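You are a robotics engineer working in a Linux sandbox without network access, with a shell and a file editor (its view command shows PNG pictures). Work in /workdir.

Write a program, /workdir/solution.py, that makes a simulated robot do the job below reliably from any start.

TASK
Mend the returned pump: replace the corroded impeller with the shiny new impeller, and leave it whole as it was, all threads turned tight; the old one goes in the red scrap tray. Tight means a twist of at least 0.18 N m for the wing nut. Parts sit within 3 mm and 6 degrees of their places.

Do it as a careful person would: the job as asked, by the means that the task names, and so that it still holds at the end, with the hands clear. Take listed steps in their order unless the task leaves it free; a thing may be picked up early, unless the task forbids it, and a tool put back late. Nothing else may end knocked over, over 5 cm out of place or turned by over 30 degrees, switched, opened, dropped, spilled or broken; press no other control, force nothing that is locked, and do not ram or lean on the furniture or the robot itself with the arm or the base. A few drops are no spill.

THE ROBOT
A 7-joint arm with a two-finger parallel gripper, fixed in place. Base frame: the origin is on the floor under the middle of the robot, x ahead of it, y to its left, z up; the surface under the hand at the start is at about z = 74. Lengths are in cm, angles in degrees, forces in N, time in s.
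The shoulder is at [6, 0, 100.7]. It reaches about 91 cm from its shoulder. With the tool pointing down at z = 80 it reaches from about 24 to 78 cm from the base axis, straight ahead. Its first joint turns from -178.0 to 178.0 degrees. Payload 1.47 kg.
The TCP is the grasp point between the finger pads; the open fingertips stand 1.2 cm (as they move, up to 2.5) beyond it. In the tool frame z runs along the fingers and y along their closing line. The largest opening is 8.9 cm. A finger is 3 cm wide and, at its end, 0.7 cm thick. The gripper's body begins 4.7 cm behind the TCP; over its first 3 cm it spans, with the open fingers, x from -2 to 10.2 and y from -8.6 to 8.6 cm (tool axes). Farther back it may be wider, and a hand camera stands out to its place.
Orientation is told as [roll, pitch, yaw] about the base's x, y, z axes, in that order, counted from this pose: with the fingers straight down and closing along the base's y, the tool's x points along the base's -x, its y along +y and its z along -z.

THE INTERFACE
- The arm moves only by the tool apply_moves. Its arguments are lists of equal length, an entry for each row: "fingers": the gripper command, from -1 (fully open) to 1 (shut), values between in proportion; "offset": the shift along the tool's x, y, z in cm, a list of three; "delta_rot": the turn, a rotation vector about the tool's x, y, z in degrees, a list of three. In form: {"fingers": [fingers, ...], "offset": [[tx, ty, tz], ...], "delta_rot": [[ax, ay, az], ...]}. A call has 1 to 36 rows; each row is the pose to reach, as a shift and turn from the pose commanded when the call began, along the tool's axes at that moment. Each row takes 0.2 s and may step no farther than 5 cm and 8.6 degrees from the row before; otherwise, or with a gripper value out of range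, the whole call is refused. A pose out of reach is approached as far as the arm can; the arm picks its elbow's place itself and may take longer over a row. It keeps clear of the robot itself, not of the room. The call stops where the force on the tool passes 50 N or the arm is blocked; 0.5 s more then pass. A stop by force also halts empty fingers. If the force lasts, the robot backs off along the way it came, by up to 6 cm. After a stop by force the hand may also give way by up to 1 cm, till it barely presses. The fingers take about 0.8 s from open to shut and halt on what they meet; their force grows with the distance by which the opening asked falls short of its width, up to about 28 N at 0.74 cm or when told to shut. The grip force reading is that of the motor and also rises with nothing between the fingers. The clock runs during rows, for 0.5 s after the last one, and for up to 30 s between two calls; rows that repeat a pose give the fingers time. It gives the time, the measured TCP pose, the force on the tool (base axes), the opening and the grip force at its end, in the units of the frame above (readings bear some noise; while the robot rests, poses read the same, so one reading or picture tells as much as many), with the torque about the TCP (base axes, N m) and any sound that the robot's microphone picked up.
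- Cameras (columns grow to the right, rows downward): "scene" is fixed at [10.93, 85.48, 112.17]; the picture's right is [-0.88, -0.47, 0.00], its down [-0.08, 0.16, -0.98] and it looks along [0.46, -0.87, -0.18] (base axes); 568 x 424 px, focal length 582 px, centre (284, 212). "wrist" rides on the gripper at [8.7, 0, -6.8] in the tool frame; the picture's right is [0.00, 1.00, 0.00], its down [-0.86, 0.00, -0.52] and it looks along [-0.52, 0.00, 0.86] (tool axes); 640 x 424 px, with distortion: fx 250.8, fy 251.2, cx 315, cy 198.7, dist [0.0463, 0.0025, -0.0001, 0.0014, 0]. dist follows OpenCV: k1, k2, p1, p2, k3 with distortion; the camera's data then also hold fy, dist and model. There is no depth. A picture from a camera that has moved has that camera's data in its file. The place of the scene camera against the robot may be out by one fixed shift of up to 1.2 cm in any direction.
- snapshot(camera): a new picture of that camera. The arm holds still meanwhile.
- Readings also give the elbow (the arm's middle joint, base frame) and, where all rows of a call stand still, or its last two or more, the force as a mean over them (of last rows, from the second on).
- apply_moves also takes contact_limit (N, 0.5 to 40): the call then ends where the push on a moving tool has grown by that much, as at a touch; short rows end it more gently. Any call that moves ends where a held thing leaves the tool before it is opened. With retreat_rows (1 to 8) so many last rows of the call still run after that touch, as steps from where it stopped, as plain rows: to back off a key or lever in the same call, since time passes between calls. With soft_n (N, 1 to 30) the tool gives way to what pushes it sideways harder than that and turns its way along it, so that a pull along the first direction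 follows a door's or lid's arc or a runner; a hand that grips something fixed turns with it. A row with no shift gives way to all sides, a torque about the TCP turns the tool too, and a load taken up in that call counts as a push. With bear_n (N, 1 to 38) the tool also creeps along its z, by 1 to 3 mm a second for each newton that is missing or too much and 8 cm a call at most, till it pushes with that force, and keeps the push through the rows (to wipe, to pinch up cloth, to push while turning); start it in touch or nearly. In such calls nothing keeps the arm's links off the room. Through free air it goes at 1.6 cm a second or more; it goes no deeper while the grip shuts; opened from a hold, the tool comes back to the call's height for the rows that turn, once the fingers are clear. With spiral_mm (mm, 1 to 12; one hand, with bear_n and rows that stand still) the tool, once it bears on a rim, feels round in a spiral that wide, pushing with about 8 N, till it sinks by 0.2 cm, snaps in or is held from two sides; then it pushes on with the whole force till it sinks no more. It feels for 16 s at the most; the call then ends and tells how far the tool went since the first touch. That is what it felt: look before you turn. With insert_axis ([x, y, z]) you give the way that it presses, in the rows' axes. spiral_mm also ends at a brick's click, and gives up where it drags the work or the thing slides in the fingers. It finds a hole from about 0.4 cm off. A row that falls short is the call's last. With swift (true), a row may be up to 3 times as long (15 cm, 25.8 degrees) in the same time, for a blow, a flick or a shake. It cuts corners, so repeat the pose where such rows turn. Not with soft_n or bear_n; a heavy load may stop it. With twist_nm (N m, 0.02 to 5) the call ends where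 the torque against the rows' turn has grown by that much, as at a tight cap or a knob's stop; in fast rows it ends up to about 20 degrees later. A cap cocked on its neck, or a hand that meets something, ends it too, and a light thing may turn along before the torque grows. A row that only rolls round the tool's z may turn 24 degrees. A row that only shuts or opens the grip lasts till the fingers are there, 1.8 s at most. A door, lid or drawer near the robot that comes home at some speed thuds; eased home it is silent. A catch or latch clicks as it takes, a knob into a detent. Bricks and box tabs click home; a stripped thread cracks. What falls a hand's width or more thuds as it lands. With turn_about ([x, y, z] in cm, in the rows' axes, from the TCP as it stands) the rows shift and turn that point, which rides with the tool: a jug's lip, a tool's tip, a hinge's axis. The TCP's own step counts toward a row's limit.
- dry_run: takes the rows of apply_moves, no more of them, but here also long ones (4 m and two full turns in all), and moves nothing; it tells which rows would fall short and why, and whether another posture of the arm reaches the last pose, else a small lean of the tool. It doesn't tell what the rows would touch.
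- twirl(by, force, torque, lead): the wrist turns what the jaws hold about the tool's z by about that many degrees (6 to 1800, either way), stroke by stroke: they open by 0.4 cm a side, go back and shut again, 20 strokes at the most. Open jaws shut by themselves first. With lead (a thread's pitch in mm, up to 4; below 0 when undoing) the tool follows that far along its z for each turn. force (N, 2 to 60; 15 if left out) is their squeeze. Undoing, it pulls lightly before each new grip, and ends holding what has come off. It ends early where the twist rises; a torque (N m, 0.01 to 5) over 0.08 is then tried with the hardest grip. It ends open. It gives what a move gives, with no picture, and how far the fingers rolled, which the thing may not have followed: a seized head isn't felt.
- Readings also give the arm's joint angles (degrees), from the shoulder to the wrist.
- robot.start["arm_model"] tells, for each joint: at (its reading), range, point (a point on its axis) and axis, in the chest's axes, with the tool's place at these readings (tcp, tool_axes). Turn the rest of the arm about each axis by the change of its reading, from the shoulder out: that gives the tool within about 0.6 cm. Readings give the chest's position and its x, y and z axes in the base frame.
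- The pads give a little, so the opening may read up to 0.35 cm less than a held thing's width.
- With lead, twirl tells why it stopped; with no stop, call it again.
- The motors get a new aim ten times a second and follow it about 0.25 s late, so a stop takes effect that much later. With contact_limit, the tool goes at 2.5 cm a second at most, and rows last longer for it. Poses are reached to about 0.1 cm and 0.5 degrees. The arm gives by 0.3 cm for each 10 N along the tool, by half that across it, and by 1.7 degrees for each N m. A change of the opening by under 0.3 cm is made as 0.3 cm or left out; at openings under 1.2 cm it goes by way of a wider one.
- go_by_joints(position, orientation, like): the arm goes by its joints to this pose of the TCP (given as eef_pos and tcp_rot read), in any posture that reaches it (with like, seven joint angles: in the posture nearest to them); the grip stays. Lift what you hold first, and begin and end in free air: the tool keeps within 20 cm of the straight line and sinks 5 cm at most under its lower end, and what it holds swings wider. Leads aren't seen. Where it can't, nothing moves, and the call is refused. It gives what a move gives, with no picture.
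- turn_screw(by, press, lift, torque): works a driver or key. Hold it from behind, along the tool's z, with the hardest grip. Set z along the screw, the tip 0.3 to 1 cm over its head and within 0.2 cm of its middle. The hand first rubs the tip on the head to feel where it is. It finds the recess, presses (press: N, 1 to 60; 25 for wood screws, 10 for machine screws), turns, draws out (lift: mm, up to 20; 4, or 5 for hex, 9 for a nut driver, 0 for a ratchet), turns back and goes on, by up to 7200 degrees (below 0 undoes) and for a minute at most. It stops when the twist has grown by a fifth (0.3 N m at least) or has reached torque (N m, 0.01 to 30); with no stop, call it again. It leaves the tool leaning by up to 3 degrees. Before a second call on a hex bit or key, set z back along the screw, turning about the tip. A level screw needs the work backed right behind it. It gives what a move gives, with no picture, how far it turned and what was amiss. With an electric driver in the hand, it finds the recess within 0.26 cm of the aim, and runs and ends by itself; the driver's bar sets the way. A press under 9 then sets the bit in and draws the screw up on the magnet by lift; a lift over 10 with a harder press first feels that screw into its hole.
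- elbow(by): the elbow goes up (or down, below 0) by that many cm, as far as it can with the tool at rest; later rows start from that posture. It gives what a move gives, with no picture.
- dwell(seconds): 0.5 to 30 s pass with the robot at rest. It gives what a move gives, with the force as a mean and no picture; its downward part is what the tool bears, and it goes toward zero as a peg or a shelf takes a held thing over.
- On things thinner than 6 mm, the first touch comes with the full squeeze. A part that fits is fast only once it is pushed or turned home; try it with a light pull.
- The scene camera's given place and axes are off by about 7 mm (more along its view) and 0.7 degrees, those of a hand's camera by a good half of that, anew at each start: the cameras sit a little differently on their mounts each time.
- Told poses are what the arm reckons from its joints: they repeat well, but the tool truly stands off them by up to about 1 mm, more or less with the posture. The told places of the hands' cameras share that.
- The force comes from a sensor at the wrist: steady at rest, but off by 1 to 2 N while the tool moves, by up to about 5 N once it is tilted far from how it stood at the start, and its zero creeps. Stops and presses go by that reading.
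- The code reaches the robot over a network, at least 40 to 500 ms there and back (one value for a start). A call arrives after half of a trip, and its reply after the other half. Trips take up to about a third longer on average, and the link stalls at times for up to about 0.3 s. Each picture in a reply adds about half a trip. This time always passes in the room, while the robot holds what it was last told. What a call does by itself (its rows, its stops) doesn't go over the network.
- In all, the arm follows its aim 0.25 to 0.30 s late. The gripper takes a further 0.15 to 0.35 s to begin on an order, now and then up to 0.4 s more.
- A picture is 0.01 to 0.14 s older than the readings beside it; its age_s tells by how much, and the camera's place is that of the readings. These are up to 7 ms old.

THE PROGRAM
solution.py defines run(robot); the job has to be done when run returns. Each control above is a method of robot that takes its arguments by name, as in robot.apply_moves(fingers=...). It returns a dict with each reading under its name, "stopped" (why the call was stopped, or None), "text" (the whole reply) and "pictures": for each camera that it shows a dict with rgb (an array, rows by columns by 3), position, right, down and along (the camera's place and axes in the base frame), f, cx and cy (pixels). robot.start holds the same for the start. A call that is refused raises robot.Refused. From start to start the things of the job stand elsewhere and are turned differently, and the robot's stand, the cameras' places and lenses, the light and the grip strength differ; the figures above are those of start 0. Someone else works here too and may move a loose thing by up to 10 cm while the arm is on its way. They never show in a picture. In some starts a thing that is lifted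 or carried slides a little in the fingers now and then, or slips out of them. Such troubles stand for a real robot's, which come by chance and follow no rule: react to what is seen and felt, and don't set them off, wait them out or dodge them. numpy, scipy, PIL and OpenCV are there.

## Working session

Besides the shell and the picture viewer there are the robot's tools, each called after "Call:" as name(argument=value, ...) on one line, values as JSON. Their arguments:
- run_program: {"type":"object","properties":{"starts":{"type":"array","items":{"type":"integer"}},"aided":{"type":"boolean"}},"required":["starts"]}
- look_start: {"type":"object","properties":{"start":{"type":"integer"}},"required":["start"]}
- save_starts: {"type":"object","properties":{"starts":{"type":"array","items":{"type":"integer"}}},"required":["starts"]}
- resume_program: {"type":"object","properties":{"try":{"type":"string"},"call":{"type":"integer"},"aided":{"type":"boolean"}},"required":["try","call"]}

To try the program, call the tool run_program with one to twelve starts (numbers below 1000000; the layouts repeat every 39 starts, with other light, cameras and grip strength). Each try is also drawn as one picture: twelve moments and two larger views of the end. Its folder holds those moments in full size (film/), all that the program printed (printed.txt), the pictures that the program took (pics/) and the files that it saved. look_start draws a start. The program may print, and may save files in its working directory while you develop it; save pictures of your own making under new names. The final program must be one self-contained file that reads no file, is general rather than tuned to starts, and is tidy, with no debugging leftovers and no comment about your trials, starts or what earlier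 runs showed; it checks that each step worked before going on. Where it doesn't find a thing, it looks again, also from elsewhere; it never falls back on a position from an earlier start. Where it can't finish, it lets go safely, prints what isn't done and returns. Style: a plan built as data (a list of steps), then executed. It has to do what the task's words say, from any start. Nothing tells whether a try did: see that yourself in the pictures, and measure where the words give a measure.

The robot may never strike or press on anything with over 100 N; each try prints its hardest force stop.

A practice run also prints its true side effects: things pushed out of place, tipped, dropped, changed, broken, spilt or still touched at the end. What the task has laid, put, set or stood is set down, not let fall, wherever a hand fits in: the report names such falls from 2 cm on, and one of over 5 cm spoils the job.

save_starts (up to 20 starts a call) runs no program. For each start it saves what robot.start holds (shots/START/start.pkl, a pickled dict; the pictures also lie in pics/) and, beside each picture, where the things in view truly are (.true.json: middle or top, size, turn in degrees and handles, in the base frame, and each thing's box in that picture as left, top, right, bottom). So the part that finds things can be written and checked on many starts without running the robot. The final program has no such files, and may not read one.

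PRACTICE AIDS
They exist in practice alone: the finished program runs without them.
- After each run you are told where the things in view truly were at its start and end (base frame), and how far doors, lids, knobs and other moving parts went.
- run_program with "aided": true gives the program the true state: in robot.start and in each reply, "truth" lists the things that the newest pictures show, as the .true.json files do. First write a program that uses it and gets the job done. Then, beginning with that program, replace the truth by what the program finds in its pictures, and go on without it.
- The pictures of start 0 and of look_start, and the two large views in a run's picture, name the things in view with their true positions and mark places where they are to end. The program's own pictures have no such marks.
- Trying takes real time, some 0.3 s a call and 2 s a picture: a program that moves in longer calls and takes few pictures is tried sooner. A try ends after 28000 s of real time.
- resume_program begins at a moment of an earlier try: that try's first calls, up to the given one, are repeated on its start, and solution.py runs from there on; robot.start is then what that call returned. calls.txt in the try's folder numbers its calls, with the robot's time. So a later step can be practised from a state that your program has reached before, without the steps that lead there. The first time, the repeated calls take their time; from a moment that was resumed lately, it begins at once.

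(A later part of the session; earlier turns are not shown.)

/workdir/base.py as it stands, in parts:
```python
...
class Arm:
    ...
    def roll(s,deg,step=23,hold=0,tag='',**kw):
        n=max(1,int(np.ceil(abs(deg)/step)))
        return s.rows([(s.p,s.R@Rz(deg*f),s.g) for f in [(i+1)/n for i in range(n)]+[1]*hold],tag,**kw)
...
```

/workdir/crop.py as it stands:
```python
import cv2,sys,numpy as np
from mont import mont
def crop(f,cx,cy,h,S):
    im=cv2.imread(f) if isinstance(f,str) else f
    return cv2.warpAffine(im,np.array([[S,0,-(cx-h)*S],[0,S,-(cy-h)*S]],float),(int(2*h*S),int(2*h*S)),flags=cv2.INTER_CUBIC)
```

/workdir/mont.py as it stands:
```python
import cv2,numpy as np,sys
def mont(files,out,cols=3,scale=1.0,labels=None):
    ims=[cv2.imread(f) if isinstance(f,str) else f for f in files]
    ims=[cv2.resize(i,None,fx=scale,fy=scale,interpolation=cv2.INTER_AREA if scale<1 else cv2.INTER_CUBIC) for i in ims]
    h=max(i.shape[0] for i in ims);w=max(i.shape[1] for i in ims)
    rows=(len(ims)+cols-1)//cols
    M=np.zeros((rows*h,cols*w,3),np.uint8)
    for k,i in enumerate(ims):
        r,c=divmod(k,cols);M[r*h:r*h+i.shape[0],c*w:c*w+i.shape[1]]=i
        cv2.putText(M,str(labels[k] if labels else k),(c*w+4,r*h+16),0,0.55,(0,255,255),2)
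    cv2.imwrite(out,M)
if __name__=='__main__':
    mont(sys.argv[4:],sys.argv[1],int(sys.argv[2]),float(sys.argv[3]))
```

View /workdir/v/a.png

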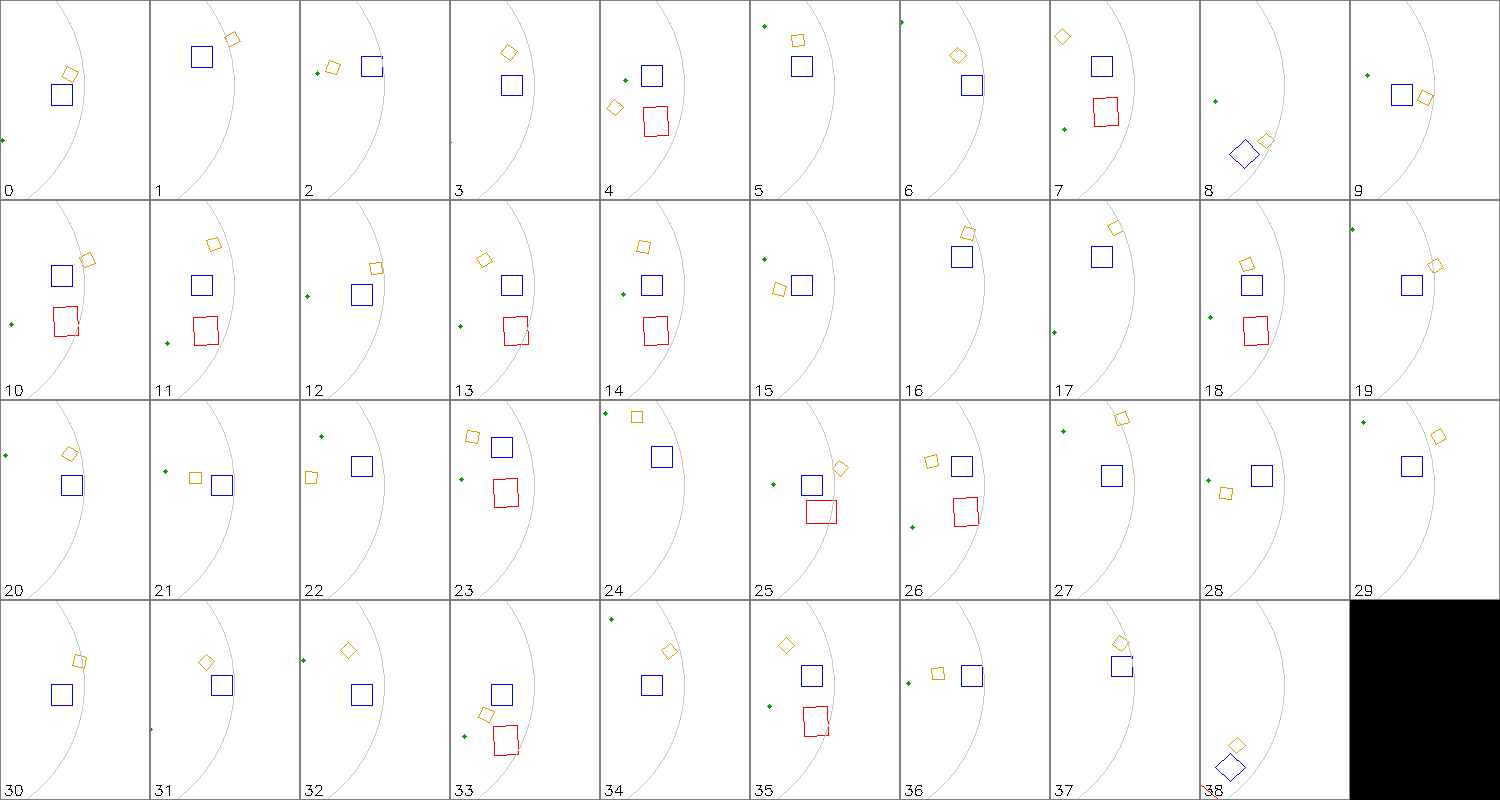

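```bash
cd /workdir && grep -E "touch|spiral" -A1 runs/010_start4/log.txt | grep -v SNAP | grep -v "^--" | cut -c1-150; grep -E "^(lift|down)" runs/010_start4/log.txt | cut -c1-110; python3 - <<'E'
import pickle
d=pickle.load(open('shots/0/start.pkl','rb')); print(d['arm_model'])
E
```

```text
touch (0, 0, 0) t 376.8 [62.04, 5.01, 84.21] [0.1, 0.0, 90.1] F [-1.6, -0.5, 3.9] T [0.07, 0.18, 0.03] gap 2.21 28.0 J [13, 25, -9, 104, 5, 50, 91] 
touch (0.1, 0, 0) t 382.5 [62.13, 5.02, 85.44] [0.1, 0.0, 90.1] F [-0.5, -0.5, 1.6] T [0.08, 0.0, 0.01] gap 0.0 21.5 J [13, 25, -9, 103, 4, 52, 91] ST
touch (0.2, 0, 0) t 387.8 [62.21, 4.99, 85.45] [0.1, 0.0, 90.1] F [0.0, -0.4, 1.2] T [0.05, 0.04, 0.0] gap 0.0 21.3 J [13, 25, -9, 103, 4, 52, 91] STO
touch (0.3, 0, 0) t 393.1 [62.29, 5.0, 85.45] [0.1, 0.0, 90.1] F [0.0, -0.5, 1.5] T [0.08, 0.04, 0.01] gap 0.0 21.8 J [13, 25, -9, 102, 4, 52, 91] STO
touch (0, 0.1, 0) t 398.4 [61.99, 5.08, 85.44] [0.1, 0.0, 90.1] F [0.0, -0.6, 1.3] T [0.09, 0.01, 0.01] gap 0.0 21.5 J [13, 24, -9, 103, 4, 52, 91] ST
touch (0, 0.2, 0) t 403.8 [62.01, 5.18, 85.45] [0.1, 0.0, 90.1] F [-0.2, -0.5, 1.4] T [0.07, 0.06, 0.01] gap 0.0 21.4 J [13, 24, -9, 103, 4, 52, 92] S
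touch (0, 0, 3) t 409.1 [61.96, 4.99, 85.43] [0.1, 0.0, 93.1] F [0.0, -0.6, 1.4] T [0.09, 0.06, 0.01] gap 0.0 20.9 J [13, 24, -8, 103, 4, 52, 88] STOP
touch (0, 0, 6) t 414.4 [61.98, 5.02, 85.44] [0.1, 0.0, 96.0] F [-0.1, -0.8, 1.4] T [0.13, 0.06, 0.01] gap 0.0 21.9 J [12, 24, -8, 103, 4, 52, 86] STO
touch (0, 0, 10) t 419.7 [61.98, 5.02, 85.46] [0.1, 0.0, 99.8] F [-0.1, -0.5, 1.5] T [0.09, 0.07, 0.01] gap 0.0 21.6 J [12, 24, -8, 103, 4, 52, 82] ST
touch (0, 0, 15) t 425.0 [62.01, 4.99, 85.43] [0.1, 0.0, 104.8] F [0.0, -0.3, 1.3] T [0.04, 0.08, 0.01] gap 0.0 21.5 J [11, 24, -7, 103, 3, 52, 77] ST
touch (0, 0, 30) t 430.5 [62.01, 5.0, 85.44] [0.0, 0.0, 119.9] F [-0.3, -0.3, 1.4] T [0.04, 0.02, 0.01] gap 0.0 21.5 J [9, 24, -5, 103, 2, 51, 63] STO
touch t 436.0 [62.27, 4.98, 85.45] [0.0, 0.0, 90.1] F [-0.1, -0.3, 1.1] T [0.04, 0.05, 0.0] gap 0.0 22.4 J [13, 25, -9, 103, 5, 52, 91] STOP stopped i
spiral t 453.2 [62.61, 5.22, 85.34] [-0.3, -0.2, 89.8] F [-1.4, 2.3, 8.7] T [0.08, 0.07, -0.02] gap 0.0 21.7 J [13, 25, -9, 102, 5, 51, 91] 
     ['mean force: [-1.68, 0.88, 8.3]', 'the tool went since the first touch: [0.32, 0.23, -0.11]']
lift t 325.9 [62.0, 4.95, 84.34] [0.1, 0.1, 89.8] F [1.5, 0.3, -4.8] T [-0.01, -0.04, 0.01] gap 2.21 27.7 J [1
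lift t 327.1 [61.97, 4.95, 84.59] [0.2, 0.1, 89.8] F [-0.1, 0.0, -5.9] T [0.02, 0.03, 0.0] gap 2.21 28.0 J [14
lift t 328.3 [61.97, 4.95, 84.77] [0.3, 0.2, 89.7] F [-0.6, -2.0, -8.7] T [0.01, 0.07, 0.01] gap 2.21 28.0 J [
lift t 329.6 [61.97, 4.99, 85.0] [0.2, 0.1, 89.8] F [0.6, -0.2, -9.3] T [0.01, 0.03, 0.01] gap 2.21 27.8 J [14
lift t 330.8 [61.98, 4.99, 85.29] [0.2, 0.1, 89.8] F [-0.1, -0.3, -9.0] T [0.01, 0.03, 0.0] gap 2.21 27.5 J [1
lift t 332.0 [62.01, 4.98, 85.97] [0.1, 0.1, 89.8] F [-3.1, -0.8, -1.7] T [0.02, 0.06, 0.02] gap 2.21 27.6 J [
lift t 333.3 [62.05, 4.99, 86.08] [0.1, 0.1, 89.8] F [0.4, 0.3, -1.0] T [-0.04, 0.06, 0.01] gap 2.21 27.6 J [1
lift t 334.5 [62.01, 4.95, 86.29] [0.1, 0.1, 89.8] F [0.2, -0.1, -1.0] T [0.01, 0.04, 0.01] gap 2.21 27.7 J [1
lift t 335.7 [61.99, 4.97, 86.55] [0.1, 0.1, 89.8] F [-0.1, 0.0, -0.8] T [-0.01, -0.01, 0.01] gap 2.21 27.6 J 
lift t 337.0 [62.0, 4.97, 86.77] [0.1, 0.1, 89.8] F [0.5, -0.1, -1.2] T [0.01, 0.07, 0.0] gap 2.21 28.0 J [14,
down t 345.1 [63.03, -19.03, 78.04] [0.1, 0.1, 89.8] F [-0.3, -0.5, 0.7] T [0.12, 0.01, 0.02] gap 2.21 27.4 J 
{'at': [-32.65, -12.05, -9.72, 110.54, -2.04, 81.31, 138.13], 'range': [[-175.0, 175.0], [-116.0, 118.0], [-175.0, 175.0], [-3.0, 181.0], [-175.0, 175.0], [-95.0, 178.0], [-175.0, 175.0]], 'point': [[6.0, 0.0, 0.0], [6.0, 0.0, 0.0], [0.85, 3.3, 28.65], [4.63, -0.18, 29.73], [30.54, -23.75, 32.24], [30.54, -23.75, 32.24], [36.2, -28.83, 22.55]], 'axis': [[0.0, 0.0, 1.0], [0.5396, 0.8419, 0.0], [-0.1758, 0.1127, 0.978], [0.6708, 0.7408, 0.0352], [0.7364, -0.6596, -0.1503], [0.6672, 0.7449, 0.0], [0.0005, -0.0005, -1.0]], 'slides': [False, False, False, False, False, False, False], 'tcp': [36.21, -28.83, 7.57], 'tool_axes': [[-1.0, -0.0003, -0.0005], [-0.0003, 1.0, -0.0005], [0.0005, -0.0005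, -1.0]]}
```

```bash
mkdir -p /workdir/src && cd /workdir/src && cat > a_geom.py <<'E'
"""Mend a pump: open it, swap the corroded impeller for the new one, close it again.

Lengths are in cm, angles in degrees, forces in N. Heights of parts count from the bench.
"""
from dataclasses import dataclass, field

import cv2
import numpy as np
from scipy.optimize import least_squares
from scipy.spatial.transform import Rotation

# The robot.
START_SURFACE = 74.0
SHOULDER = np.array([6.0, 0.0, 100.7])
ARM_LENGTH, HAND_LENGTH, WRIST_OFFSET = 63.6, 24.7, 7.6
WIDEST, FINGERTIP, CAMERA_OFFSET = 8.9, 2.5, 8.7
WRIST_RANGE = 160.0
TRAVEL_HEIGHT, SURVEY_HEIGHT = 15.5, 32.0

# The pump.
STUD_RADIUS, STUD_TOP, PITCH = 5.3, 9.2, 0.1
NUT_SEAT, COVER_SEAT, IMPELLER_SEAT = 8.2, 7.6, 6.7
PILOT_DEPTH = 0.4
PLATE_HALF, PLATE_TOP = 7.0, 0.6
TIGHT, TIGHTENING_TWIST = 0.18, 0.36

UP = np.array([0.0, 0.0, 1.0])
POINTING_DOWN = np.diag([-1.0, 1.0, -1.0])


class Failure(Exception):
    """A step that cannot be finished."""


# ---------------------------------------------------------------- geometry

def turn(x=0.0, y=0.0, z=0.0):
    return Rotation.from_rotvec([x, y, z], degrees=True).as_matrix()


def turn_vector(R):
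    return Rotation.from_matrix(R).as_rotvec(degrees=True)


def wrap(angle, period=360.0):
    return (angle + period / 2) % period - period / 2


def bearing(v):
    return np.degrees(np.arctan2(v[1], v[0]))


def heading(angle):
    return np.array([np.cos(np.radians(angle)), np.sin(np.radians(angle)), 0.0])


def level(p, z):
    return np.array([p[0], p[1], z])


def apart(p, q):
    return float(np.hypot(p[0] - q[0], p[1] - q[1]))


@dataclass
class Pose:
    p: np.ndarray
    R: np.ndarray

    def __call__(self, points):
        return points @ self.R.T + self.p

    def __matmul__(self, other):
        return Pose(self(other.p), self.R @ other.R)

    def inverse(self):
        return Pose(-self.p @ self.R, self.R.T)

    def shifted(self, by):
        return Pose(self.p + by, self.R)

    def raised(self, by):
        return self.shifted(by * UP)

    def turned(self, about_vertical):
        return Pose(self.p, turn(z=about_vertical) @ self.R)

    @property
    def yaw(self):
        return bearing(self.R[:, 1]) - 90.0

    @property
    def tilt(self):
        return np.degrees(np.arccos(np.clip(self.R[2, 2], -1, 1)))


def standing(p, yaw):
    return Pose(np.array(p, float), turn(z=yaw))


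def tool_at(p, yaw, lean=0.0):
    """The tool pointing down, its camera looking towards yaw, leaning about its closing line."""
    return Pose(np.array(p, float), turn(z=yaw) @ POINTING_DOWN @ turn(y=lean))


def wrist_angle(tool):
    return wrap(180.0 + bearing(tool.p) - tool.yaw)


def tool_with_wrist(p, angle):
    return tool_at(p, 180.0 + bearing(p) - angle)


def reach_margin(tool):
    back = tool.p - HAND_LENGTH * tool.R[:, 2] - SHOULDER
    along = back @ tool.R[:, 2]
    across = np.sqrt(back @ back - along ** 2)
    return ARM_LENGTH - np.hypot(along, across - WRIST_OFFSET)


def within_reach(tool):
    """The tool pose, drawn in towards the robot as far as the arm needs."""
    while reach_margin(tool) < 0:
        tool = tool.shifted(-0.2 * heading(bearing(tool.p)))
    return tool


def lathe(*profile, at=(0.0, 0.0), sides=24):
    """Corners of a convex body of revolution, given as (radius, height) pairs."""
    a = np.arange(sides) * 2 * np.pi / sides
    grow = 2 / (1 + np.cos(np.pi / sides)) if sides > 6 else 1.0
    return np.concatenate([np.c_[at[0] + grow * r * np.cos(a), at[1] + grow * r * np.sin(a),
                                 np.full(sides, z)] for r, z in profile])


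def slab(half, *profile):
    """Corners of a convex plate in the xz plane."""
    return np.array([[x, y, z] for x, z in profile for y in (-half, half)])


@dataclass(eq=False)
class Shape:
    """A part as convex pieces, with the origin in the middle of its underside."""
    pieces: list
    colour: str
    period: float        # it looks the same after this turn
    height: float
    radius: float
    grip_height: float   # of the TCP over the underside
    grip_width: float
    opening: float
    marks: list = field(default_factory=list)   # outlines that show inside its silhouette


WING = slab(0.165, (0.6, 0.14), (1.58, 0.97), (1.59, 1.79), (1.11, 1.89), (0.5, 1.03))
LUG = [lathe((0.8, 0.0), (0.8, 0.6), at=(STUD_RADIUS, 0.0), sides=16),
       slab(0.45, (4.0, 0.0), (5.0, 0.0), (5.0, 0.6), (4.0, 0.6))]
IMPELLER_PIECES = [lathe((2.9, 0.0), (2.9, 0.75), sides=36), lathe((1.1, 0.7), (1.1, 2.2))]
BORE = lathe((0.56, 2.2), sides=6)

NUT = Shape([lathe((0.645, 0.0), (0.68, 0.84), (0.58, 0.94), sides=16), WING, WING * [-1, 1, 1]],
            "brass", 180.0, 1.8, 1.6, 3.5, 0.33, 3.8)
COVER = Shape([lathe((4.3, 0.0), (4.3, 0.4), sides=36), lathe((1.7, 0.5), (1.7, 2.3), (1.5, 2.5))]
              + [piece @ turn(z=a).T for a in (0, 120, 240) for piece in LUG],
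              "blue", 120.0, 2.5, 6.1, 3.6, 3.39, 5.2)
NEW_IMPELLER = Shape(IMPELLER_PIECES, "brass", 60.0, 2.2, 2.95, 3.5, 2.21, 3.8, [BORE])
OLD_IMPELLER = Shape(IMPELLER_PIECES, "brown", 60.0, 2.2, 2.95, 3.5, 2.21, 3.6, [BORE])


def finger_pieces(gap):
    """The two fingers with their links, in the tool frame, at an opening."""
    y = gap / 2
    tip = np.array([[x, y + dy, z] for x in (-1.5, 1.5)
                    for dy, z in ((0, 2.55), (0.75, 2.55), (0, -1.6), (1.4, 1.3), (1.4, -1.6))])
    link = np.array([[x, dy, z] for x in (-1.9, 1.9)
                     for dy, z in ((y + 0.1, -0.9), (y + 2.1, -0.9), (y + 4.6, -4.7), (0.4, -4.7))])
    return [tip, link, tip * [1, -1, 1], link * [1, -1, 1]]
E
cat > b_view.py <<'E'


# ---------------------------------------------------------------- pictures

@dataclass
class Camera:
    """What has been learnt about the wrist camera: its error on the mount, the bench's colour."""
    error: np.ndarray = field(default_factory=lambda: np.zeros(6))
    grey: np.ndarray = None


def hull_order(points):
    return cv2.convexHull(points.astype(np.float32), returnPoints=False).ravel()


def paint(polygons, shape, corner=(0, 0)):
    image = np.zeros(shape, np.uint8)
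    for q in polygons:
        q = np.clip(q[hull_order(q)] - corner, -2000, 2000)
        cv2.fillConvexPoly(image, np.round(q * 16).astype(np.int32), 1, cv2.LINE_8, 4)
    return image


def disc(radius):
    size = 2 * int(round(radius)) + 1
    return cv2.getStructuringElement(cv2.MORPH_ELLIPSE, (size, size))


def sample(image, uv, how=cv2.INTER_LINEAR):
    uv = np.clip(uv, -1e4, 1e4).astype(np.float32)
    return cv2.remap(image, uv[..., 0], uv[..., 1], how)


class View:
    """A picture of the wrist camera, with its projection and its colour masks."""

    def __init__(self, picture, tool, gap, camera):
        self.camera, self.tool = camera, tool
        self.focal = np.array([picture["f"], picture.get("fy", picture["f"])])
        self.centre = np.array([picture["cx"], picture["cy"]])
        self.dist = np.array(picture.get("dist", np.zeros(5)), float)
        axes = np.c_[picture["right"], picture["down"], picture["along"]]
        self.told = Pose(np.array(picture["position"], float), Rotation.from_matrix(axes).as_matrix())
        self.size = picture["rgb"].shape[:2]

        fingers = paint([self.pixels(tool(piece)) for piece in finger_pieces(gap)], self.size)
        fingers[-36:] = 1
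        self.fingers = fingers
        self.open = 1 - cv2.dilate(fingers, disc(4 if camera.error.any() else 14))

        rgb = picture["rgb"].astype(np.float32)
        if camera.grey is None:
            camera.grey = np.median(rgb[self.open > 0], axis=0)
        r, g, b = np.moveaxis(rgb * (110.0 / camera.grey).astype(np.float32), 2, 0)
        self.light = (r + g + b) / 3
        self.channels = np.dstack([self.light / 2, r - b, g - (r + b) / 2])
        warm, yellow = (r - b) / (r + b + 12), (g - b) / (g + b + 12)
        masks = {"brass": (np.minimum(yellow, 0.7 * warm) > 0.11) & (yellow > 0.4 * warm),
                 "brown": (warm > 0.1) & (yellow > 0.1 * warm) & (yellow < 0.55 * warm),
                 "blue": warm < -0.17,
                 "red": (warm > 0.17) & (yellow < 0.15 * warm)}
        self.mask = {name: (mask * self.open).astype(np.float32) for name, mask in masks.items()}
        self.tint = np.hypot(warm, yellow)

    @property
    def pose(self):
        error = self.camera.error
        return self.told @ Pose(error[3:], turn(*error[:3]))

    def pixels(self, points):
        pose = self.pose
        q = (points - pose.p) @ pose.R
        flat = q[..., :2] / np.maximum(q[..., 2:], 1e-3)
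        x, y = flat[..., 0], flat[..., 1]
        rr = np.minimum(x * x + y * y, 9.0)
        k1, k2, p1, p2, k3 = self.dist
        k = 1 + rr * (k1 + rr * (k2 + rr * k3))
        bent = np.stack([x * k + 2 * p1 * x * y + p2 * (rr + 2 * x * x),
                         y * k + 2 * p2 * x * y + p1 * (rr + 2 * y * y)], -1)
        return bent * self.focal + self.centre

    def outlines(self, pieces, pose):
        corners = self.pixels(pose(np.concatenate(pieces)))
        return np.split(corners, np.cumsum([len(piece) for piece in pieces])[:-1])

    def ray(self, uv):
        K = np.array([[self.focal[0], 0, self.centre[0]], [0, self.focal[1], self.centre[1]], [0, 0, 1]])
        x, y = cv2.undistortPoints(np.array([[uv]], float), K, self.dist).ravel()
        return self.pose.R @ [x, y, 1.0]

    def point_at(self, uv, z):
        origin, ray = self.pose.p, self.ray(uv)
        return origin + ray * (z - origin[2]) / min(ray[2], -0.05)

    def scale_at(self, p):
        """Pixels for each cm at a point."""
        pose = self.pose
        return self.focal[0] / max((p - pose.p) @ pose.R[:, 2], 1.0)


def grid(middle, half, cell):
    """Points of a level square, rows along y and columns along x."""
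    steps = np.arange(-round(half / cell), round(half / cell) + 1) * cell
    x, y = np.meshgrid(middle[0] + steps, middle[1] + steps)
    return np.dstack([x, y, np.full_like(x, middle[2])])


def match(view, shape, pose, reach):
    """Slides a shape's silhouette over its colour's mask: the best overlap and the pixel shift."""
    polygons = view.outlines(shape.pieces, pose)
    corners = np.concatenate(polygons)
    rim = max(2, round(0.25 * view.scale_at(pose.p)))
    low, high = corners.min(0).astype(int) - rim - 1, corners.max(0).astype(int) + rim + 2
    if (high < 0).any() or (low > view.size[::-1]).any() or (high - low).max() > 400:
        return 0.0, np.zeros(2)
    inside = paint(polygons, tuple(high - low)[::-1], low).astype(np.float32)
    around = cv2.dilate(inside, disc(rim)) - inside
    reach = int(np.ceil(reach))
    window = tuple(high - low + 2 * reach)
    crop = np.float32([[1, 0, reach - low[0]], [0, 1, reach - low[1]]])
    colour = cv2.warpAffine(view.mask[shape.colour], crop, window)
    visible = cv2.warpAffine(view.open.astype(np.float32), crop, window)
    hit = cv2.matchTemplate(colour, inside, cv2.TM_CCORR)
    spill = cv2.matchTemplate(colour, around, cv2.TM_CCORR)
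    seen = np.maximum(cv2.matchTemplate(visible, inside, cv2.TM_CCORR), 0.6 * inside.sum())
    _, score, _, at = cv2.minMaxLoc(hit / (seen + spill + 1))
    return score, np.array(at, float) - reach


def depth_inside(polygons, points):
    depth = np.full(len(points), -1e9)
    for q in polygons:
        q = q[hull_order(q)]
        side = np.roll(q, -1, 0) - q
        normal = np.c_[side[:, 1], -side[:, 0]] / np.maximum(np.hypot(*side.T), 1e-9)[:, None]
        depth = np.maximum(depth, ((q * normal).sum(1) - points @ normal.T).min(1))
    return depth


class Edges:
    """Points along the outline of some polygons, each paired with the nearest edge in a picture."""

    def __init__(self, view, polygons, reach):
        corners = np.concatenate(polygons)
        first, second, share, offset = [], [], [], 0
        for i, q in enumerate(polygons):
            a = hull_order(q)
            b = np.roll(a, -1)
            length = np.r_[0, np.cumsum(np.hypot(*(q[b] - q[a]).T))]
            along = np.arange(0, length[-1], max(1.5, length[-1] / 120))
            k = np.searchsorted(length, along, "right") - 1
            t = ((along - length[k]) / np.diff(length)[k])[:, None]
            free = depth_inside(polygons[:i] + polygons[i + 1:], q[a[k]] * (1 - t) + q[b[k]] * t) < -0.7
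            first.append(offset + a[k][free])
            second.append(offset + b[k][free])
            share.append(t[free])
            offset += len(q)
        self.first, self.second, self.share = map(np.concatenate, (first, second, share))
        side = corners[self.second] - corners[self.first]
        self.normal = np.c_[side[:, 1], -side[:, 0]] / np.hypot(*side.T)[:, None]
        points = self.points(polygons)

        steps = np.arange(-reach - 0.75, reach + 0.76, 0.25)
        lines = points[:, None] + self.normal[:, None] * steps[None, :, None]
        self.visible = sample(view.open, lines, cv2.INTER_NEAREST).all(1)
        profile = sample(view.channels, lines, cv2.INTER_CUBIC)
        slope = np.linalg.norm(profile[:, 4:] - profile[:, :-4], axis=2)
        before, here, after = slope[:, :-2], slope[:, 1:-1], slope[:, 2:]
        merit = np.sqrt(here) * np.exp(-0.5 * (steps[3:-3] / reach) ** 2) * ((here > before) & (here >= after))
        best = np.arange(len(points)), merit.argmax(1)
        bend = np.minimum(before[best] - 2 * here[best] + after[best], -1e-6)
        shift = steps[3:-3][best[1]] + np.clip(0.125 * (before[best] - after[best]) / bend, -0.25, 0.25)
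        self.found = self.visible & (merit[best] > 2)
        self.target = points + self.normal * shift[:, None]

    def points(self, polygons):
        corners = np.concatenate(polygons)
        return corners[self.first] * (1 - self.share) + corners[self.second] * self.share

    def misses(self, polygons):
        return ((self.points(polygons) - self.target) * self.normal).sum(1)[self.found]


def align(model, start, stiffness, reaches=(3.0, 2.0, 1.5)):
    """Fits model(x), a list of (view, polygons), to the pictures' edges.

    Gives x and the share of the visible outline that lies on an edge.
    """
    x = start = np.array(start, float)
    for reach in reaches:
        edges = [Edges(view, polygons, reach) for view, polygons in model(x)]

        def misses(x):
            return np.concatenate([e.misses(polygons) for e, (_, polygons) in zip(edges, model(x))])

        x = least_squares(lambda x: np.r_[misses(x), (x - start) * stiffness], x,
                          loss="cauchy", f_scale=reach / 4, max_nfev=25, ftol=1e-4).x
    return x, (np.abs(misses(x)) < 0.8).sum() / max(sum(e.visible.sum() for e in edges), 20)


def refine(views, shape, pose, freedom=(0, 1, 5), reaches=(3.0, 2.0, 1.5)):
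    """Fits the chosen ones of a part's x, y, z and three turns to its edges in some views."""
    freedom = list(freedom)

    def posed(x):
        change = np.zeros(6)
        change[freedom] = x
        return Pose(pose.p + change[:3], turn(*change[3:]) @ pose.R)

    def model(x):
        at = posed(x)
        return [(view, view.outlines(pieces, at)) for view in views
                for pieces in [shape.pieces] + [[mark] for mark in shape.marks]]

    stiffness = np.array([0.5, 0.5, 0.5, 0.02, 0.02, 0.02])[freedom]
    x, quality = align(model, np.zeros(len(freedom)), stiffness, reaches)
    return posed(x), quality


def hexagon_yaw(view, middle):
    """Direction of a corner of the level hexagon round a point, and how clearly it shows."""
    points = grid(middle, 0.9, 0.025)
    image = cv2.GaussianBlur(sample(view.light, view.pixels(points), cv2.INTER_CUBIC), (0, 0), 1.0)
    slope = cv2.Sobel(image, cv2.CV_32F, 1, 0) + 1j * cv2.Sobel(image, cv2.CV_32F, 0, 1)
    offset = (points[..., 0] - middle[0]) + 1j * (points[..., 1] - middle[1])
    weight = np.abs(slope) ** 2 * np.exp(-0.5 * ((np.abs(offset) - 0.48) / 0.14) ** 2)
    weight *= np.cos(np.angle(slope) - np.angle(offset)) ** 2 > 0.5
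    sixth = (weight * np.exp(6j * np.angle(slope))).sum() / (weight.sum() + 1e-9)
    return wrap(np.degrees(np.angle(sixth)) / 6 + 30.0, 60.0), abs(sixth)


def pump_candidates(views, middle, half):
    """Places where a blue disc has three brass spots round it: (score, pose) each, best first."""
    cell = 0.4
    points = grid(middle + (NUT_SEAT + 1.0) * UP, half, cell)
    angles = np.arange(0, 120, 6.0)
    score = np.ones((len(angles),) + points.shape[:2], np.float32)
    for view in views:
        uv = view.pixels(points)
        blue = sample(view.mask["blue"], uv)
        brass = cv2.GaussianBlur(sample(view.mask["brass"], uv), (0, 0), 0.7 / cell)
        core, wide = disc(3.6 / cell).astype(np.float32), disc(11 / cell).astype(np.float32)
        filled = cv2.filter2D(blue, -1, core / core.sum())
        alone = 1 - cv2.filter2D(blue, -1, wide / wide.sum())
        for i, angle in enumerate(angles):
            spots = [cv2.warpAffine(brass, np.c_[np.eye(2), -STUD_RADIUS / cell * heading(angle + a)[:2]],
                                    brass.shape[::-1]) for a in (0, 120, 240)]
            score[i] *= filled ** 2 * alone * np.prod(np.clip(spots, 0, 0.4) / 0.4, axis=0) ** 0.5
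    best, found = score.max(0) ** (1 / len(views)), []
    while len(found) < 3 and best.max() > 0.1:
        row, column = np.unravel_index(best.argmax(), best.shape)
        yaw = angles[score[:, row, column].argmax()]
        found.append((best.max(), standing(level(points[row, column], middle[2]), yaw)))
        cv2.circle(best, (int(column), int(row)), int(10 / cell), 0.0, -1)
    return found


def stud(pump, k, height=0.0):
    return pump.p + STUD_RADIUS * heading(pump.yaw + 120.0 * k) + height * UP


def calibrate(views, pump, camera):
    """Fits the pump's place, its nuts' turns and the camera's error to views from several sides."""
    def nut_at(x, k):
        return standing(stud(standing(level(x, pump.p[2]), x[2]), k, NUT_SEAT), x[3 + k])

    x = np.r_[pump.p[:2], pump.yaw, np.zeros(3), camera.error]
    for reach in (1.8, 0.6):
        sightings = []
        for k in range(3):
            trials = {yaw: [match(view, NUT, standing(nut_at(x, k).p, yaw), reach * view.scale_at(nut_at(x, k).p))
                            for view in views] for yaw in range(0, 180, 10)}
            x[3 + k] = max(trials, key=lambda yaw: sum(score for score, _ in trials[yaw]))
            sightings += [(view, k, view.pixels(nut_at(x, k).p + UP) + shift)
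                          for view, (score, shift) in zip(views, trials[x[3 + k]]) if score > 0.4]
        if len(sightings) < 7:
            return None

        def misses(y):
            camera.error = y[6:]
            return np.concatenate([view.pixels(nut_at(y, k).p + UP) - uv for view, k, uv in sightings]
                                  + [y[6:], y[3:6] - x[3:6]])

        x = least_squares(misses, x, loss="soft_l1").x
        x = least_squares(misses, x, loss="cauchy").x
        camera.error = x[6:]

    def model(y):
        camera.error = y[6:]
        return [(view, view.outlines(NUT.pieces, nut_at(y, k))) for view in views for k in range(3)]

    x, quality = align(model, x, np.r_[np.full(6, 0.01), np.ones(6)])
    camera.error = x[6:]
    return standing(level(x, pump.p[2]), x[2]), [nut_at(x, k) for k in range(3)], quality
E
cd /workdir && cat > lib.py <<'E'
import glob,pickle,os,sys,time
exec(''.join(open(f).read() for f in sorted(glob.glob('/workdir/src/[a-y]_*.py'))))
from mont import mont
from crop import crop
np.set_printoptions(precision=2,suppress=True,linewidth=200)
def tool_of(eef,rot): return Pose(np.array(eef,float),Rotation.from_euler('xyz',rot,degrees=True).as_matrix()@POINTING_DOWN)
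def load(f,cam):
    d=pickle.load(open(f,'rb')); v=View(d['P'],tool_of(d['eef'],d['rot']),d.get('gap',4),cam); v.d=d; v.bgr=np.ascontiguousarray(d['P']['rgb'][...,::-1]); return v
def truth(v,name): return [t for t in v.d['truth'] if name in t['name']]
def over(v,polys,S=3,h=None,col=(0,255,0)):
    c=np.concatenate(polys); m=(c.min(0)+c.max(0))/2; h=h or (c.max(0)-c.min(0)).max()/2+8; S=S if S<20 else S/2/h
    im=crop(v.bgr,m[0],m[1],h,S)
    for q in polys: cv2.polylines(im,[np.round((q[hull_order(q)]-m+h)*S*16).astype(np.int32)],True,col,1,cv2.LINE_AA,4)
    return im
def masks(v):
    o=(v.bgr*0.5).astype(np.uint8)
    for k,c in dict(brass=(0,255,255),brown=(0,90,160),blue=(255,80,0),red=(0,0,255)).items(): o[v.mask[k]>0]=c
    cv2.drawContours(o,cv2.findContours(v.open,cv2.RETR_LIST,cv2.CHAIN_APPROX_NONE)[0],-1,(0,255,0),1)
    return o
E
cat > t3.py <<'E'
from lib import *
CAL=pickle.load(open('cal.pkl','rb')); ims=[]; OUT={}
for s in range(12):
    cam=Camera(); t=time.time()
    V=[load(f'runs/011_start{s}/{n}.pkl',cam) for n in ['S1','S2','C1','C2','C3']]
    one=[[(round(float(a),2),*b.p[:2].round().tolist()) for a,b in pump_candidates([v],np.array([60,0,74.]),50)] for v in V[:2]]
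    c=pump_candidates(V[:2],np.array([60,0,74.]),50)
    pump,nuts,q=calibrate(V,c[0][1],cam)
    print(s,one,round(c[0][0],2),len(c),pump.p[:2],round(pump.yaw,1),np.array([n.yaw for n in nuts]),round(q,2),cam.error-CAL[s],round(time.time()-t,1))
    OUT[s]=cam
    if s in(1,4,8): ims+=[masks(V[1]),masks(V[2]),masks(load(f'runs/011_start{s}/C5.pkl',cam))]
pickle.dump({k:(c.error,c.grey) for k,c in OUT.items()},open('cams.pkl','wb'))
mont(ims,'v/a.png',3,0.8)
E
OMP_NUM_THREADS=1 python3 t3.py
```

```text
0 [[(0.8, 67.0, -4.0)], [(0.81, 67.0, -6.0)]] 0.65 1 [67.02 -5.09] 59.9 [90.   89.89 89.66] 0.93 [ 0.01 -0.17  0.28  0.04 -0.02  0.03] 1.2
1 [[(0.64, 62.0, 14.0)], [(0.72, 62.0, 15.0)]] 0.59 1 [61.93 14.89] 59.6 [89.53 89.63 89.46] 0.9 [-0.04 -0.18  0.31  0.03  0.03 -0.09] 1.2
2 [[(0.64, 72.0, 10.0)], [(0.76, 72.0, 10.0)]] 0.69 1 [71.92 10.12] 60.2 [-269.7    89.92   89.73] 0.94 [ 0.01  0.05 -0.09 -0.01 -0.02  0.03] 1.1
3 [[(0.79, 67.0, 1.0)], [(0.83, 67.0, -0.0)]] 0.66 1 [67.12  0.04] 60.2 [-269.53 -269.88 -269.81] 0.97 [ 0.03  0.02 -0.04 -0.    0.02 -0.01] 1.2
4 [[(0.67, 63.0, 5.0)], [(0.8, 62.0, 5.0)]] 0.51 1 [62.11  5.07] 60.1 [  89.92 -270.     89.73] 0.93 [-0.02 -0.04  0.07  0.01 -0.01 -0.  ] 1.1
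5 [[(0.79, 62.0, 10.0)], [(0.79, 62.0, 10.0)]] 0.78 1 [62.03  9.83] 59.3 [89.38 89.37 89.06] 0.91 [-0.01 -0.22  0.33  0.05  0.01  0.05] 1.1
6 [[(0.76, 72.0, -1.0)], [(0.84, 72.0, 0.0)]] 0.6 1 [71.97 -0.11] 60.1 [-269.77 -269.97 -269.95] 0.93 [-0.03  0.02 -0.04  0.   -0.02  0.04] 1.2
7 [[(0.73, 62.0, 10.0)], [(0.82, 62.0, 10.0)]] 0.76 1 [62.13 10.01] 59.6 [89.66 89.61 89.47] 0.95 [-0.06 -0.28  0.48  0.05  0.01 -0.02] 1.1
8 [[(0.69, 58.0, -37.0)], [(0.74, 58.0, -36.0)]] 0.69 1 [ 57.97 -36.81] 15.1 [45.07 45.3  44.61] 0.85 [-0.05 -0.08  0.07  0.03  0.01 -0.1 ] 1.1
9 [[(0.66, 62.0, -6.0)], [(0.71, 62.0, -4.0)]] 0.54 1 [62.16 -4.96] 60.0 [-269.91   89.71   89.86] 0.93 [ 0.    0.03 -0.08 -0.01 -0.    0.03] 1.1
10 [[(0.76, 67.0, 5.0)], [(0.79, 67.0, 5.0)]] 0.77 1 [67.15  5.05] 60.0 [89.85 89.95 89.79] 0.92 [-0.01  0.02 -0.1   0.   -0.01 -0.02] 1.1
11 [[(0.69, 61.0, -0.0)], [(0.81, 62.0, 1.0)]] 0.42 1 [61.87 -0.04] 60.0 [-269.97   89.8  -269.97] 0.92 [ 0.06  0.02  0.01 -0.   -0.    0.06] 1.1
```

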